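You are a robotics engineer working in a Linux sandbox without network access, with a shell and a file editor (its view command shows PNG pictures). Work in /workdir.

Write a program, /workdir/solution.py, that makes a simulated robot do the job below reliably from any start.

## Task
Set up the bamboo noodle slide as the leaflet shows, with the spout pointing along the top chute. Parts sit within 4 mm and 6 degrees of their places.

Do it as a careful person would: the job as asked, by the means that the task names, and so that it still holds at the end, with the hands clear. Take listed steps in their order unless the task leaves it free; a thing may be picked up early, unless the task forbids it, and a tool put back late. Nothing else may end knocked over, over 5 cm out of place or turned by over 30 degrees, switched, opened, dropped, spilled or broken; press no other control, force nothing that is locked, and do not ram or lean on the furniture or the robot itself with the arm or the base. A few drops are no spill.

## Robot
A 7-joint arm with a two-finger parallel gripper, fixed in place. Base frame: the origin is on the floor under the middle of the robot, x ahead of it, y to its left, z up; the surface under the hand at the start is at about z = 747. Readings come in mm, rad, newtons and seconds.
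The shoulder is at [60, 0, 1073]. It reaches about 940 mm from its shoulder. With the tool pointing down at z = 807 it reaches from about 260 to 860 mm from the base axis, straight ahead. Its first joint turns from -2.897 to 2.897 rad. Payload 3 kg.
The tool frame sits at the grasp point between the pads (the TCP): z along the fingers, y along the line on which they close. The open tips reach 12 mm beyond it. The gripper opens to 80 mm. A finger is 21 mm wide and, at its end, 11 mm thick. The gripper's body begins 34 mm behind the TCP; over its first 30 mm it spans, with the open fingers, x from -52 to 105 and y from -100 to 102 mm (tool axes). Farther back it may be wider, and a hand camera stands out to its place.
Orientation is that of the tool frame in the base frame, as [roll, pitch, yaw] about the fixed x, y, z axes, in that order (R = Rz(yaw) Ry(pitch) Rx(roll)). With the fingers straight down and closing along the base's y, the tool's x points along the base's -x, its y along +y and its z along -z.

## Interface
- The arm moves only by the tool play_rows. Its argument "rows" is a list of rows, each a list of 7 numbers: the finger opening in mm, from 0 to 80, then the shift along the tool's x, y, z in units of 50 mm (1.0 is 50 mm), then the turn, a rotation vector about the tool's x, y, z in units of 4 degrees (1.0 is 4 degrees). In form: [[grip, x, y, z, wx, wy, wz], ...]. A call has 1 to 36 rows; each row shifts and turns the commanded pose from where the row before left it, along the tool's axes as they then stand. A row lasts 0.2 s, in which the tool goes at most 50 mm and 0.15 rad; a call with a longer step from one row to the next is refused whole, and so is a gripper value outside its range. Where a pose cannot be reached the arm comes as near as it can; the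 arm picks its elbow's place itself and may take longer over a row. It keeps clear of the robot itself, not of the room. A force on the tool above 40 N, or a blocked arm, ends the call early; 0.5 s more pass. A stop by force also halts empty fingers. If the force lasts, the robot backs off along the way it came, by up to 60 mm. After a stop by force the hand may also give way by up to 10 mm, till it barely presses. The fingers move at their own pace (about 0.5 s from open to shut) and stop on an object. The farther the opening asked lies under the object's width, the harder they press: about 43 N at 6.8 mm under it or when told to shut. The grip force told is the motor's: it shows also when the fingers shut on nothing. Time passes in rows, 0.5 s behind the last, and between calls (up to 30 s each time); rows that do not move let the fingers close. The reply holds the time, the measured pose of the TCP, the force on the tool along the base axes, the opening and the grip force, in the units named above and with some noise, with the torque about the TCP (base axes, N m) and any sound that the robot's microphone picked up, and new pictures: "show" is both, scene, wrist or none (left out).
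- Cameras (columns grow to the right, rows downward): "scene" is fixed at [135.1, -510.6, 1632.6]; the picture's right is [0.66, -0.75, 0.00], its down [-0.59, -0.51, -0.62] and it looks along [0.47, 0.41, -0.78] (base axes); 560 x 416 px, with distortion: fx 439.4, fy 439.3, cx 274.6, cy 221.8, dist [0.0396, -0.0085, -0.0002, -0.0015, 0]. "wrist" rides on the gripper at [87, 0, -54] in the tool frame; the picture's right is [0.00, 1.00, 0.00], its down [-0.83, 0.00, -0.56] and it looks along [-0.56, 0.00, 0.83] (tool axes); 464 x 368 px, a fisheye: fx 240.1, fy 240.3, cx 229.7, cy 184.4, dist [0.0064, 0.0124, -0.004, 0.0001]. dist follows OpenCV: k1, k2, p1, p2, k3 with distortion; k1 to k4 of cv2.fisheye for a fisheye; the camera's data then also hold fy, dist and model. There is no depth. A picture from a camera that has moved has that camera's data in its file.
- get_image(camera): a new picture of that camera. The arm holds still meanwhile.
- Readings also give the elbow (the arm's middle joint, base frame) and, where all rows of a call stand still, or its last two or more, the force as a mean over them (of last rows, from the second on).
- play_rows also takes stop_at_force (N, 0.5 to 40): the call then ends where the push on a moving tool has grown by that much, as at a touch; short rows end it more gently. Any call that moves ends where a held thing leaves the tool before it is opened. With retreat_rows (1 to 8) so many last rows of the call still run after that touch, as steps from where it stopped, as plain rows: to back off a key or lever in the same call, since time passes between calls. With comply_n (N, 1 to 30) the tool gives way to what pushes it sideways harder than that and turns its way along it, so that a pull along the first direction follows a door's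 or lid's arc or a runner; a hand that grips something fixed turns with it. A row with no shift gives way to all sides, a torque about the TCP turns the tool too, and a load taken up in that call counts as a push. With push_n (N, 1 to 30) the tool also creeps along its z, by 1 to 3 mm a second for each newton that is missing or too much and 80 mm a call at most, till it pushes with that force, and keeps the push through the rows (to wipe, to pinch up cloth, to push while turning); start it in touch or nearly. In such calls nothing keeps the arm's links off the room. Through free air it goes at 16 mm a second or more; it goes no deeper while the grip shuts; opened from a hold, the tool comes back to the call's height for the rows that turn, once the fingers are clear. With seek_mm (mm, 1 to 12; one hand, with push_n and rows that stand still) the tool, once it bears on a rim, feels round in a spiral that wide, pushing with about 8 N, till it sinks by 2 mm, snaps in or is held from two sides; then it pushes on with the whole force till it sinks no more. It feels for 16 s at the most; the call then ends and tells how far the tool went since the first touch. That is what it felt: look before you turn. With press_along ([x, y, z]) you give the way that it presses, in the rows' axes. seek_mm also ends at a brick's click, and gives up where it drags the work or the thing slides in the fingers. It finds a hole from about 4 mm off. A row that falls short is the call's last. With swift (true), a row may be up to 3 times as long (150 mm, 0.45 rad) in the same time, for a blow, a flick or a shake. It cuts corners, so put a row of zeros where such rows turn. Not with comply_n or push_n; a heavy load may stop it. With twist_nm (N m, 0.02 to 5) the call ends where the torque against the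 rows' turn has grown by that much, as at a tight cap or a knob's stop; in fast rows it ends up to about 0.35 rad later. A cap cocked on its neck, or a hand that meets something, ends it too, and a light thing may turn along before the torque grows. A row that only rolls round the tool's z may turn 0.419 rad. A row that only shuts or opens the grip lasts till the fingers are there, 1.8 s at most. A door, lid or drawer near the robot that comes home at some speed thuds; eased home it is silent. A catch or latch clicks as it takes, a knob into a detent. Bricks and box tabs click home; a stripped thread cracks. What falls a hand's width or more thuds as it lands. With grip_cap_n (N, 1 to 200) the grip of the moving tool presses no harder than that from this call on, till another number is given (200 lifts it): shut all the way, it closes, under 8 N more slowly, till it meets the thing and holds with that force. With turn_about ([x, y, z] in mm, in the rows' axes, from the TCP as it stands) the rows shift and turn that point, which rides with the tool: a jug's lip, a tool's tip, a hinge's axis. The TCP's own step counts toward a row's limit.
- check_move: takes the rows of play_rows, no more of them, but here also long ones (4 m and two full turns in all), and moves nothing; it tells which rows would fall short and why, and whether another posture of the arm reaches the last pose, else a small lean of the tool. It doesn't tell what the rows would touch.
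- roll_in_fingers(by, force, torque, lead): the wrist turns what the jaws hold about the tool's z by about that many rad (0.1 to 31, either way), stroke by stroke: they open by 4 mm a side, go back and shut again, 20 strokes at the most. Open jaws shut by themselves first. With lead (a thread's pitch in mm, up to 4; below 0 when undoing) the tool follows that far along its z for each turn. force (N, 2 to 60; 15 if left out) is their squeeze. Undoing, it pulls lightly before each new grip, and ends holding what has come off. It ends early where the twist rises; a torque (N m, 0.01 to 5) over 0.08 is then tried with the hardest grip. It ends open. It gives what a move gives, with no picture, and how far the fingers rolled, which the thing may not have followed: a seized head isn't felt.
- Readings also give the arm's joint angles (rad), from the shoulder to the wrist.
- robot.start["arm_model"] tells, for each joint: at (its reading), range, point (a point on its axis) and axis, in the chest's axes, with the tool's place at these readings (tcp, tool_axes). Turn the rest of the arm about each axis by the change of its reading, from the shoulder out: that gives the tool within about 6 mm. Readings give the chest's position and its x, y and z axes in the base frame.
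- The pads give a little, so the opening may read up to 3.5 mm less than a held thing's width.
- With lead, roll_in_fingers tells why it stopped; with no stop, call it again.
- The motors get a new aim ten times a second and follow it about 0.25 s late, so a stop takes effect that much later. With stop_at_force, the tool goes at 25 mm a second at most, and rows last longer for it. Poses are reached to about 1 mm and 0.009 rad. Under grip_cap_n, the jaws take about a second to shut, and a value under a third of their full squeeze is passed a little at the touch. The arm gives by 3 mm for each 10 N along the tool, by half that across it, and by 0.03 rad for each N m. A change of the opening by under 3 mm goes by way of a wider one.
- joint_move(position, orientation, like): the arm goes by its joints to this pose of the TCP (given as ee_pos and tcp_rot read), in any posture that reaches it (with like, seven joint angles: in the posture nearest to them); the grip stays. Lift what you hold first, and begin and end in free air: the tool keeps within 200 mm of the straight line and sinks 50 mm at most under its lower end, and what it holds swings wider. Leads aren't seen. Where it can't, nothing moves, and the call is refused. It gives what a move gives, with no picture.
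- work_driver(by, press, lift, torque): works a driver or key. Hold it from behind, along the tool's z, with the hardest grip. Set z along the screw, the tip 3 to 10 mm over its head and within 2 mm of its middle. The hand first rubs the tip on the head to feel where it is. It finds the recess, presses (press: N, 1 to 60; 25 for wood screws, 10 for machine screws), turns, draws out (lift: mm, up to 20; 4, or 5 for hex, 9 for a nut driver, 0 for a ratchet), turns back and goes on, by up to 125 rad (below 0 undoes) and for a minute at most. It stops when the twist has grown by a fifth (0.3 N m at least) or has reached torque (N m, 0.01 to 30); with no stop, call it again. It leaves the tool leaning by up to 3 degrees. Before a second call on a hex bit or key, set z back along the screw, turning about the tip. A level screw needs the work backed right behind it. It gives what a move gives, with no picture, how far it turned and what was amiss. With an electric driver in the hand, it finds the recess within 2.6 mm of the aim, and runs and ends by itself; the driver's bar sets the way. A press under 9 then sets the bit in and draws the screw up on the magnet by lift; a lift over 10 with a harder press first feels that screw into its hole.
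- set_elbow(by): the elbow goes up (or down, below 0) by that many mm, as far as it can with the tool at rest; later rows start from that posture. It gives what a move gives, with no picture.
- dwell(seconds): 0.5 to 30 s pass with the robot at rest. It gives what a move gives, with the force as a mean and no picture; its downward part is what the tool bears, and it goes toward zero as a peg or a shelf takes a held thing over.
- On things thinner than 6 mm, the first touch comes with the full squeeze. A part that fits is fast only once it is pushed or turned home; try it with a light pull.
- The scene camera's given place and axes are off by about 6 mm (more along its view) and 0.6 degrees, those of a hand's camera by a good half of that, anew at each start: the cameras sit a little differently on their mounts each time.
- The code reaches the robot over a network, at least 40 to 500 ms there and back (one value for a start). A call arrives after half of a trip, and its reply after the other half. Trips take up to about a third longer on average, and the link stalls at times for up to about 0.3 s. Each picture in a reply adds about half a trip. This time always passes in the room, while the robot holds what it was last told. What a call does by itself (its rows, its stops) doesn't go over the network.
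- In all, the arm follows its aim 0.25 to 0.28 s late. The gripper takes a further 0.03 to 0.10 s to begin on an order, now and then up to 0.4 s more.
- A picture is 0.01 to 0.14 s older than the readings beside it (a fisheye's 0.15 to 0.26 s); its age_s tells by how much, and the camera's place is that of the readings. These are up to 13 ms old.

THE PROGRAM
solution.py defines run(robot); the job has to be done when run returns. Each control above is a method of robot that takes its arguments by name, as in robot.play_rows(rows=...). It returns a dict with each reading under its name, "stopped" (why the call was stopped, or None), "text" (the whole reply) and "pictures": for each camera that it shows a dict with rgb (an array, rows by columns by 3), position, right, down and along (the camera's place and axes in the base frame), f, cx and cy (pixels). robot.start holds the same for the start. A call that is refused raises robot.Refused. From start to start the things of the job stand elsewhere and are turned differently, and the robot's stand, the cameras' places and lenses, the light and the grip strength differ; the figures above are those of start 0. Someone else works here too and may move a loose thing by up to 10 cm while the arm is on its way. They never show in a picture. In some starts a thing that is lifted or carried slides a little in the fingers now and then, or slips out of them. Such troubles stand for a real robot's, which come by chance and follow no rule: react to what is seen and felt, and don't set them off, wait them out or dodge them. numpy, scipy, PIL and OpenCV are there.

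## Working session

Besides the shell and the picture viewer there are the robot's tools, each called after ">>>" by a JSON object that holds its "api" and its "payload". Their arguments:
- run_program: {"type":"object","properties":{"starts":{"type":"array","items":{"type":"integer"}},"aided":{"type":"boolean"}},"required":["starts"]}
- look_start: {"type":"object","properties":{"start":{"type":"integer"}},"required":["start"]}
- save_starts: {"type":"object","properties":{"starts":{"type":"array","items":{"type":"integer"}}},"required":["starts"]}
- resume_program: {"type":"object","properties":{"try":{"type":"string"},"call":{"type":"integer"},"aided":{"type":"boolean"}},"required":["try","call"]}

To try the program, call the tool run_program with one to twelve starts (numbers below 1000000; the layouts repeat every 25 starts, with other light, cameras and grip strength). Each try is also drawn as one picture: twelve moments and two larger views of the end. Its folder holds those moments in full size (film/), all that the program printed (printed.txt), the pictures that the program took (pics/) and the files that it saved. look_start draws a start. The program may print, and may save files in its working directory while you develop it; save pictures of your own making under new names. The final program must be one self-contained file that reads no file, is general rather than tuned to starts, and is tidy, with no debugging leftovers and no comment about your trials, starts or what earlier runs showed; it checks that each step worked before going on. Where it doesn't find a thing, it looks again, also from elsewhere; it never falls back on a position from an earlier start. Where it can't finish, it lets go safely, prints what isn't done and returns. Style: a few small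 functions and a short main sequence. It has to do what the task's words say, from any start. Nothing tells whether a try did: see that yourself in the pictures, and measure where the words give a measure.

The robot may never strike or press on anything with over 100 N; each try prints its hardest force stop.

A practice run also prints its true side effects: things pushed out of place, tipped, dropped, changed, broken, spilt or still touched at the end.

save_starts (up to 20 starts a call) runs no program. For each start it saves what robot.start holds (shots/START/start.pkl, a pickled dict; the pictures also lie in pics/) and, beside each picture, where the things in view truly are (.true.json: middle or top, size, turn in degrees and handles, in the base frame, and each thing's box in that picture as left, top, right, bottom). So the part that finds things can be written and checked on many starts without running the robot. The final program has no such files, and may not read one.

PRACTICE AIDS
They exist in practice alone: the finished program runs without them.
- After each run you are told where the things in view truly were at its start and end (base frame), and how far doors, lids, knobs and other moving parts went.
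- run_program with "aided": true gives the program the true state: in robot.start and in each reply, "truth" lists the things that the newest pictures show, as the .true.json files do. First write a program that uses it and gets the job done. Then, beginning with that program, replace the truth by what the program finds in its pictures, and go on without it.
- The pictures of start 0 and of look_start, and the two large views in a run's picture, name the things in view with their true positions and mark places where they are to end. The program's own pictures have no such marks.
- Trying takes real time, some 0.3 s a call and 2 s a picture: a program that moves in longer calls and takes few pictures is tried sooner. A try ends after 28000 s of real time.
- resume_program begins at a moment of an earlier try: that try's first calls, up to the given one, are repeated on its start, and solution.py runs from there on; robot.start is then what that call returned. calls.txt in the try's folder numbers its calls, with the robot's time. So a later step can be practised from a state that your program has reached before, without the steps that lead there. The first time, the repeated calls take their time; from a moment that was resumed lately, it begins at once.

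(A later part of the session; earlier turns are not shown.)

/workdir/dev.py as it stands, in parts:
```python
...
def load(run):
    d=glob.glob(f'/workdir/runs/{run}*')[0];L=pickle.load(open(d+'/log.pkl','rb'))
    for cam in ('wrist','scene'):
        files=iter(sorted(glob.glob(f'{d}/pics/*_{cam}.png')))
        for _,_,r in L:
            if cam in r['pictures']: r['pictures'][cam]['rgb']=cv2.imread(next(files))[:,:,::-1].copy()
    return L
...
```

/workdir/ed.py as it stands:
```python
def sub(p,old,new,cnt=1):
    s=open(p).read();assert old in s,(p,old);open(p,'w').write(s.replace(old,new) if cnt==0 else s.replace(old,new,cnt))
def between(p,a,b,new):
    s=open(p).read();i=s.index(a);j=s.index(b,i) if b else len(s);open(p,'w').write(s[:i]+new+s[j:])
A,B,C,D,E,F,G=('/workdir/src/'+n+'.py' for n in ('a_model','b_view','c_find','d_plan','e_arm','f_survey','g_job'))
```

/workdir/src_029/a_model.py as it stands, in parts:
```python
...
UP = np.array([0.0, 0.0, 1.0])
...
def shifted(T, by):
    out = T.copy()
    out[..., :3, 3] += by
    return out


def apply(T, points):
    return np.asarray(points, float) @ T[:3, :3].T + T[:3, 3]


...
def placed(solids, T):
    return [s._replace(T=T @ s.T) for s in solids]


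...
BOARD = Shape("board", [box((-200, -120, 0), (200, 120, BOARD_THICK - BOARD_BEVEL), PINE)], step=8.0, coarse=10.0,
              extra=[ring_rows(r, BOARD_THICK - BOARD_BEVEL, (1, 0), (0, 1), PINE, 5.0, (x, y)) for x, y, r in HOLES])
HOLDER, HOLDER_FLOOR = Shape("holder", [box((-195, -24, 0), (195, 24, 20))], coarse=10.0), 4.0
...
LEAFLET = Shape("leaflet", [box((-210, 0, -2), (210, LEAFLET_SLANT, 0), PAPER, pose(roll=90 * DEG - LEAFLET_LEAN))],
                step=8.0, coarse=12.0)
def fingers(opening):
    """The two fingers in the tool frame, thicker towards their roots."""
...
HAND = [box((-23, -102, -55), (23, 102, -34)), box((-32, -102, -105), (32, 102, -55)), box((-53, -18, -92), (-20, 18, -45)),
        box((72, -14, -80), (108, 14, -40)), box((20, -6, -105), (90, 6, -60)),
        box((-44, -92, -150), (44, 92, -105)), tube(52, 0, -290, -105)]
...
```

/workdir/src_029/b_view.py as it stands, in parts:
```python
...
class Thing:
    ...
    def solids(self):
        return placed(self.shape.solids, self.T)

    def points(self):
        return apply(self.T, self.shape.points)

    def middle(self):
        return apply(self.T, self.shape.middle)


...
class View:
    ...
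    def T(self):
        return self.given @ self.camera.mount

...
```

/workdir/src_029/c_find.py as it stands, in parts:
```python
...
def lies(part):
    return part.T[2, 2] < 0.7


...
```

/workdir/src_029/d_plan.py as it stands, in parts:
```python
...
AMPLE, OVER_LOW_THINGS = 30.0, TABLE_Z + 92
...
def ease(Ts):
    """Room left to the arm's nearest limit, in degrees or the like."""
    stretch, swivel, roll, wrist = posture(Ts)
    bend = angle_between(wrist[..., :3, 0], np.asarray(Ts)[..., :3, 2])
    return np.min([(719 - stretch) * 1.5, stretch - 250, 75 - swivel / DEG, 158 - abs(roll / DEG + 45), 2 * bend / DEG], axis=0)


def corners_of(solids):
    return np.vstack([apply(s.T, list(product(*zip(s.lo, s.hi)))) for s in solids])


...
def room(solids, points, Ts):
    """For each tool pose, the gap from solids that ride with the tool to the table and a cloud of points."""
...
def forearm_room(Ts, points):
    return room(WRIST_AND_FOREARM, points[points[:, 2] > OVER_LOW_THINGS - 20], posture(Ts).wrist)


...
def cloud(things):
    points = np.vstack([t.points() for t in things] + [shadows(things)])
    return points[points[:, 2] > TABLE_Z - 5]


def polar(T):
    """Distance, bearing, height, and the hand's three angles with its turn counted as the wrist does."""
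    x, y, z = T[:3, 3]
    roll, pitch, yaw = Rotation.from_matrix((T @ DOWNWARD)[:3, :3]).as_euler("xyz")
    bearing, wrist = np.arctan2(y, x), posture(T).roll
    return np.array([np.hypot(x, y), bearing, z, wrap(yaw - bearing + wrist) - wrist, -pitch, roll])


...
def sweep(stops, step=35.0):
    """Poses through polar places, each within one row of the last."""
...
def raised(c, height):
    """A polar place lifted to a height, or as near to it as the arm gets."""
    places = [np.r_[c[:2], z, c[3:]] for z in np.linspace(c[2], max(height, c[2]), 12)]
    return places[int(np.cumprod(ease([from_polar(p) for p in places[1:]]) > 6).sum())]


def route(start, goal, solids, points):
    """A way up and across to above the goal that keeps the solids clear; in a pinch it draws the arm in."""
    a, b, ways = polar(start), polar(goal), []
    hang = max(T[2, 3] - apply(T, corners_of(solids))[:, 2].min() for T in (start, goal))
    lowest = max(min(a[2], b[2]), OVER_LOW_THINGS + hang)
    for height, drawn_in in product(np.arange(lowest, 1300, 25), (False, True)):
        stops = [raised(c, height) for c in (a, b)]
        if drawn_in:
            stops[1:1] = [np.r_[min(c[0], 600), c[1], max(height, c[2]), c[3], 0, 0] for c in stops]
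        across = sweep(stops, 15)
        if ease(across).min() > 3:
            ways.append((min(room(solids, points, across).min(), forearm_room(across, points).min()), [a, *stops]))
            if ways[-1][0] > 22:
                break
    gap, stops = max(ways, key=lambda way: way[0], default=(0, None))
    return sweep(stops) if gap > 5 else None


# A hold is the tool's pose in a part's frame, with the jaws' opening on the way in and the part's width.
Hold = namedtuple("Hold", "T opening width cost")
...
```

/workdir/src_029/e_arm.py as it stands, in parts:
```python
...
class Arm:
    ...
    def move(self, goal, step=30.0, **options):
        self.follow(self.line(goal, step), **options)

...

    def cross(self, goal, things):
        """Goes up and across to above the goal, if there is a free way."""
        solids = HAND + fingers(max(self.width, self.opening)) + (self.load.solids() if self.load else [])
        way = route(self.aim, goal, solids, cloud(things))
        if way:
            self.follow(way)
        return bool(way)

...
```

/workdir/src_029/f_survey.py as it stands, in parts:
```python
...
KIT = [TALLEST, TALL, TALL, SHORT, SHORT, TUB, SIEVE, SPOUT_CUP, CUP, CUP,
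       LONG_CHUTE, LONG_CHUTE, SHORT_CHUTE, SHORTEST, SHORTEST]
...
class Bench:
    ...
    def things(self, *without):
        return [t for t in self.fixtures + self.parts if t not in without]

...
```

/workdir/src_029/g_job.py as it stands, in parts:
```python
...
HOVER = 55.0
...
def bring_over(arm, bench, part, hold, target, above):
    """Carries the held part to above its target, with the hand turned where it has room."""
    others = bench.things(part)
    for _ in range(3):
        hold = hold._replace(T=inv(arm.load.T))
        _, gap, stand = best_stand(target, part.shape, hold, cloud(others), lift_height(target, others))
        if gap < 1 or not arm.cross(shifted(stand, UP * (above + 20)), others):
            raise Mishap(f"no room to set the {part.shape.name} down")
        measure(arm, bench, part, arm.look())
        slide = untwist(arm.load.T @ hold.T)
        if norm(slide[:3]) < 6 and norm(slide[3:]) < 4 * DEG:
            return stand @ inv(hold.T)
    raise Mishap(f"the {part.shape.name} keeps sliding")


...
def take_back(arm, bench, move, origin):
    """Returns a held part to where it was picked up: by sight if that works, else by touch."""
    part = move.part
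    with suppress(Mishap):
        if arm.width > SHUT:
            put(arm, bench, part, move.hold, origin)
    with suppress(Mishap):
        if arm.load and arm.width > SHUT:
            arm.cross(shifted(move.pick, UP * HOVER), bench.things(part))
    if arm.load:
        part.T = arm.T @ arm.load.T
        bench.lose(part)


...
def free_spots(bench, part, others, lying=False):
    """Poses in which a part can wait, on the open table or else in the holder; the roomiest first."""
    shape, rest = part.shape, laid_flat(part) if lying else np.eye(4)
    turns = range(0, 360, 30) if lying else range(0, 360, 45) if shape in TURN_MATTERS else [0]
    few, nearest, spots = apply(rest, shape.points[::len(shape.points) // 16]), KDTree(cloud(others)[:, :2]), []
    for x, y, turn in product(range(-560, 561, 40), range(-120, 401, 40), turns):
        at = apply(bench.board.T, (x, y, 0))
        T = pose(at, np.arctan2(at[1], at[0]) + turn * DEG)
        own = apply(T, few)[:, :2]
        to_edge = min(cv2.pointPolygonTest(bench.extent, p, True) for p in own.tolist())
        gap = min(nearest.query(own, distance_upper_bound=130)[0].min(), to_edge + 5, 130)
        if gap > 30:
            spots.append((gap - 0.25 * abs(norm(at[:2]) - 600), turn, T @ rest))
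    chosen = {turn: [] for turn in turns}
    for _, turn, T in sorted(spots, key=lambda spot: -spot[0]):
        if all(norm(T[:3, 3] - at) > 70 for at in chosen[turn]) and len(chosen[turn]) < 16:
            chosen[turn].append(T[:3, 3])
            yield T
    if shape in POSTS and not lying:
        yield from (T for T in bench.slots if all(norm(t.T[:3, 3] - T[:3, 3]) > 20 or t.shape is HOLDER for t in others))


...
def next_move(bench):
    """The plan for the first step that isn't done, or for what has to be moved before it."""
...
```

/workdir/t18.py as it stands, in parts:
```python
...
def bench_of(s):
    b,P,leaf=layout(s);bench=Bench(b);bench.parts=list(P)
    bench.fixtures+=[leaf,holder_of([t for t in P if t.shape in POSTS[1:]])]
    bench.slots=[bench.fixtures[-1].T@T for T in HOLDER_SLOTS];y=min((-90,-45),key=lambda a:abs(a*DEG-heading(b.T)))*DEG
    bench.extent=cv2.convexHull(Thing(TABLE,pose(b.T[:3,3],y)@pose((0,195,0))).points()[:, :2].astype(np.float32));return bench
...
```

View /workdir/v/a.png

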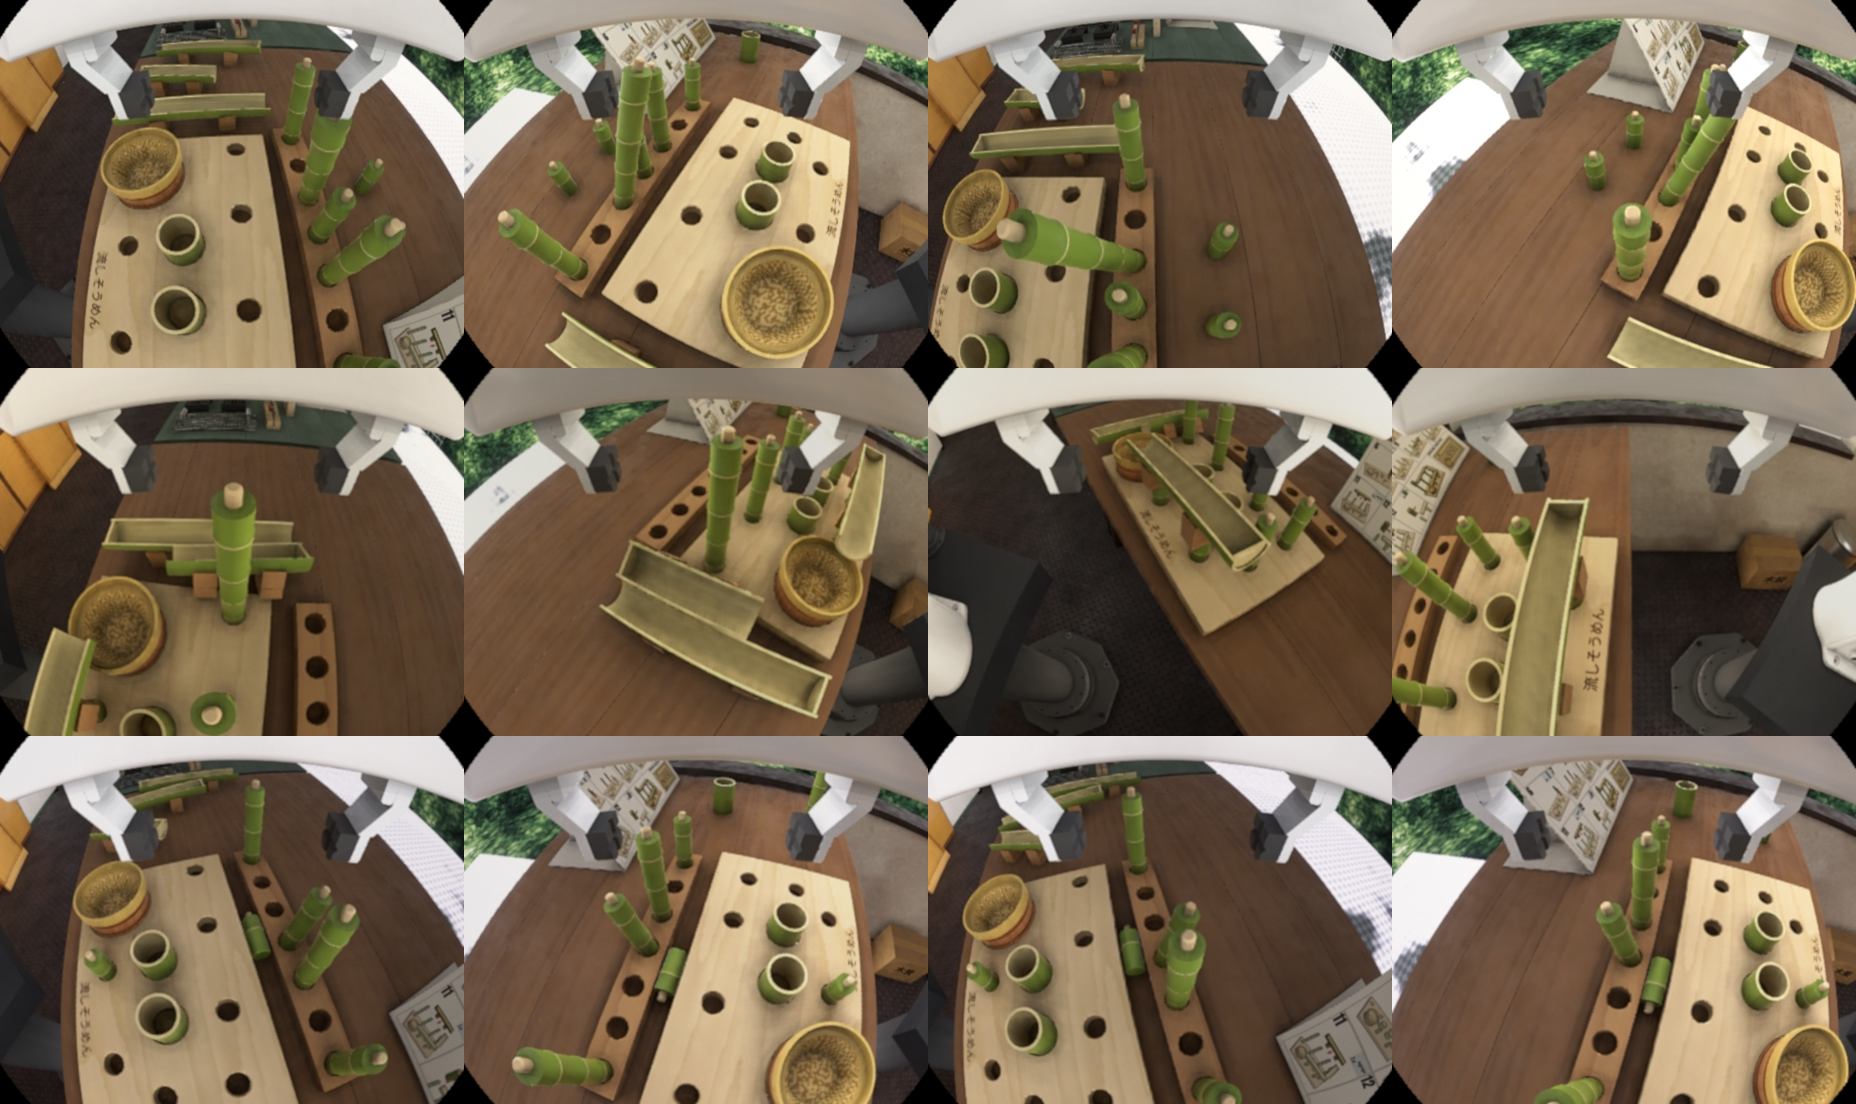

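```bash
cd /workdir && cat > t54.py <<'E'
# routes of all dry moves: margin of the load's middle from the table's edge, and height
from t18 import *
if not os.path.exists('v/moves.pkl') or len(sys.argv)>1:
    M=[]
    for s in map(int,sys.argv[1:]):
        bench=bench_of(s)
        while None in bench.placed():
            m=next_move(bench);p=m.part
            M.append((s,p.shape.name,m.pick,m.place,tuple(m.hold),[(t.shape.name,t.T.copy()) for t in bench.things(p)],bench.extent));p.T=m.target;p.moves+=1
    pickle.dump(M,open(f'v/moves{sys.argv[1]}.pkl','wb'))
E
cat > t55.py <<'E'
from t18 import *
S={s.name:s for s in (*KIT,BOARD,HOLDER,LEAFLET)};R=[]
for s,n,pick,place,h,oth,ext in pickle.load(open('v/moves0.pkl','rb'))+pickle.load(open('v/moves1.pkl','rb')):
    h=Hold(*h);oth=[Thing(S[a],T) for a,T in oth];sh=S[n];load=Thing(sh,inv(h.T))
    r=route(shifted(pick,UP*30),shifted(place,UP*40),HAND+fingers(h.width)+load.solids(),cloud(oth))
    if r is None: print('NOROUTE',s,n);continue
    P=np.array([apply(T,load.middle()) for T in r]);e=[cv2.pointPolygonTest(ext,p.tolist(),True) for p in P[:,:2]]
    R.append((n,min(e)-min(e[0],e[-1]),min(e),P[:,2].max()-sh.height/2-747,len(r),s))
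for n in S:
    x=np.array([r[1:] for r in R if r[0]==n])
    if len(x): print(f'{n:14}',len(x),'dips',(x[:,0]<-15).sum(),'edge min',np.sort(x[:,1])[:6].round(),'height med/max',np.median(x[:,2]).round(),x[:,2].max().round(),'rows',np.median(x[:,3]))
E
(OMP_NUM_THREADS=1 python t54.py 0 2 4 6 8 10 12 14 16 18 20 22 24 > o1.txt 2>&1 &) ; OMP_NUM_THREADS=1 python t54.py 1 3 5 7 9 11 13 15 17 19 21 23; sleep 15; cat o1.txt; python t55.py
```

```text
tallest post   49 dips 29 edge min [-15.  -2.  27.  30.  34.  34.] height med/max 142.0 192.0 rows 22.0
tall post      62 dips 14 edge min [-3.  6. 56. 75. 77. 90.] height med/max 92.0 192.0 rows 10.0
short post     52 dips 15 edge min [ 38.  38.  54.  57. 130. 130.] height med/max 92.0 170.0 rows 9.0
tub            25 dips 0 edge min [60. 64. 67. 69. 69. 73.] height med/max 92.0 117.0 rows 16.0
sieve          25 dips 1 edge min [77. 79. 91. 92. 94. 94.] height med/max 92.0 117.0 rows 18.0
spout cup      26 dips 6 edge min [-36.  26.  37.  62.  68.  74.] height med/max 248.0 251.0 rows 27.0
dipping cup    50 dips 6 edge min [-6. -0. 19. 47. 51. 51.] height med/max 93.0 119.0 rows 17.0
long chute     52 dips 21 edge min [-31.  -7.   1.  16.  33.  40.] height med/max 242.0 267.0 rows 24.5
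short chute    28 dips 11 edge min [-15.   2.   4.  31.  43.  50.] height med/max 242.0 267.0 rows 24.0
shortest post  53 dips 1 edge min [48. 76. 78. 78. 79. 80.] height med/max 120.0 194.0 rows 22.0
```

```bash
cd /workdir && cat > e1.py <<'E'
from ed import *
between(D,'def route(start','# A hold is','''def margin(extent, points):
    """How far inside the table's outline the outermost of the points lies."""
    return min(cv2.pointPolygonTest(extent, p, True) for p in points[:, :2].tolist())


def swings_out(extent, poses):
    """By how much a way comes nearer to the table's edge than is safe, or than its ends are."""
    spots = np.array(poses)[:, :3, 3]
    return 0 if extent is None else max(0, min(margin(extent, spots[[0, -1]]) - 10, 120) - margin(extent, spots))


def route(start, goal, solids, points, extent=None):
    """A way up and across to above the goal that keeps the solids clear and, given its outline, over the table."""
    a, b, ways = polar(start), polar(goal), []
    hang = max(T[2, 3] - apply(T, corners_of(solids))[:, 2].min() for T in (start, goal))
    lowest = max(min(a[2], b[2]), OVER_LOW_THINGS + hang)
    for height, drawn_in in product(np.arange(lowest, 1300, 25), (None, 740, 670, 600)):
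        stops = [raised(c, height) for c in (a, b)]
        if drawn_in:
            stops[1:1] = [np.r_[min(c[0], drawn_in), c[1], max(height, c[2]), c[3], 0, 0] for c in stops]
        across = sweep(stops, 15)
        gap = ease(across).min() > 3 and min(room(solids, points, across).min(), forearm_room(across, points).min())
        if gap > 5:
            ways.append((min(gap, 22) - swings_out(extent, across) / 5, [a, *stops]))
            if ways[-1][0] == 22:
                break
    return sweep(max(ways, key=lambda way: way[0])[1]) if ways else None


''')
sub(E,'''    def cross(self, goal, things):''','''    def cross(self, goal, things, extent=None):''')
sub(E,'solids, cloud(things))','solids, cloud(things), extent)')
sub(G,'UP * (above + 20)), others):','UP * (above + 20)), others, bench.extent):')
sub(G,'arm.cross(shifted(move.pick, UP * HOVER), bench.things(part))','arm.cross(shifted(move.pick, UP * HOVER), bench.things(part), bench.extent)')
sub(G,'''        to_edge = min(cv2.pointPolygonTest(bench.extent, p, True) for p in own.tolist())
        gap = min(nearest.query(own, distance_upper_bound=130)[0].min(), to_edge + 5, 130)
''','''        gap = min(nearest.query(own, distance_upper_bound=130)[0].min(), margin(bench.extent, own) + 5, 130)
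''')
sub('t55.py','cloud(oth))','cloud(oth),ext)')
E
python e1.py; time python t55.py
```

```text
tallest post   49 dips 4 edge min [ 98.  98. 100. 100. 100. 100.] height med/max 192.0 217.0 rows 21.0
tall post      62 dips 4 edge min [ 56.  75. 119. 119. 124. 133.] height med/max 92.0 192.0 rows 10.0
short post     52 dips 0 edge min [ 38.  38. 101. 114. 130. 130.] height med/max 92.0 192.0 rows 9.0
tub            25 dips 0 edge min [60. 64. 67. 69. 69. 73.] height med/max 92.0 117.0 rows 16.0
sieve          25 dips 0 edge min [87. 91. 92. 94. 94. 94.] height med/max 92.0 117.0 rows 18.0
spout cup      26 dips 0 edge min [60. 67. 68. 87. 97. 98.] height med/max 248.0 248.0 rows 26.0
dipping cup    50 dips 0 edge min [18. 19. 47. 51. 51. 52.] height med/max 93.0 118.0 rows 17.0
long chute     52 dips 9 edge min [16. 33. 46. 47. 53. 54.] height med/max 242.0 267.0 rows 23.0
short chute    28 dips 1 edge min [ 55.  94. 108. 109. 109. 110.] height med/max 242.0 267.0 rows 24.0
shortest post  53 dips 0 edge min [76. 78. 78. 79. 80. 82.] height med/max 118.0 194.0 rows 22.0
real	1m46.466s
user	1m45.910s
sys	0m2.132s
```

```bash
cd /workdir; ls; wc -l src/*; cat build.py
```

```text
build.py
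cam.py
colstat.py
dev.py
e1.py
ed.py
ev_cases.py
fitb.py
fitb2.py
lib0.py
mc0.py
mc1.py
mc2.py
mon.sh
mon.txt
mont.py
mount0.npy
o1.txt
o2.txt
pics
pics.py
rec_cases.py
runs
seq
seq_new
seq_old
shots
solution.py
spies.py
spout.pkl
src
src_022
src_023
src_024
src_029
start0
t1.py
t10.py
t11.py
t12.py
t13.py
t14.py
t15.py
t16.py
t17.py
t18.py
t19.py
t2.py
t20.py
t21.py
t22.py
t23.py
t24.py
t25.py
t26.py
t27.py
t28.py
t29.py
t3.py
t30.py
t31.py
t32.py
t33.py
t34.py
t35.py
t36.py
t37.py
t38.py
t39.py
t4.py
t40.py
t41.py
t42.py
t43.py
t44.py
t45.py
t46.py
t47.py
t48.py
t49.py
t5.py
t50.py
t51.py
t52.py
t53.py
t54.py
t55.py
t6.py
t7.py
t8.py
t9.py
tl.py
tr.py
unw.py
v
wrap.py
x1.py
x2.py
x3.py
  299 src/a_model.py
  211 src/b_view.py
  136 src/c_find.py
  269 src/d_plan.py
   78 src/e_arm.py
  222 src/f_survey.py
  345 src/g_job.py
 1560 total
import sys,glob
parts=[open(f).read() for f in sorted(glob.glob('/workdir/src/*.py'))]
for f in sys.argv[1:]:
    parts.append('\n\n'+open('/workdir/'+f).read().replace("exec(open('/workdir/spies.py').read()) if False else None\nSPIES\n",open('/workdir/spies.py').read()))
open('/workdir/solution.py','w').write(''.join(parts))
compile(''.join(parts),'solution.py','exec')
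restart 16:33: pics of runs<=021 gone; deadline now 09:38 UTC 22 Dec
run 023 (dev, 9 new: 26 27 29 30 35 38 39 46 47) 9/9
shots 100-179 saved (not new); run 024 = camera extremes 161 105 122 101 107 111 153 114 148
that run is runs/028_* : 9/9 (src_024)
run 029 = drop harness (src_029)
```

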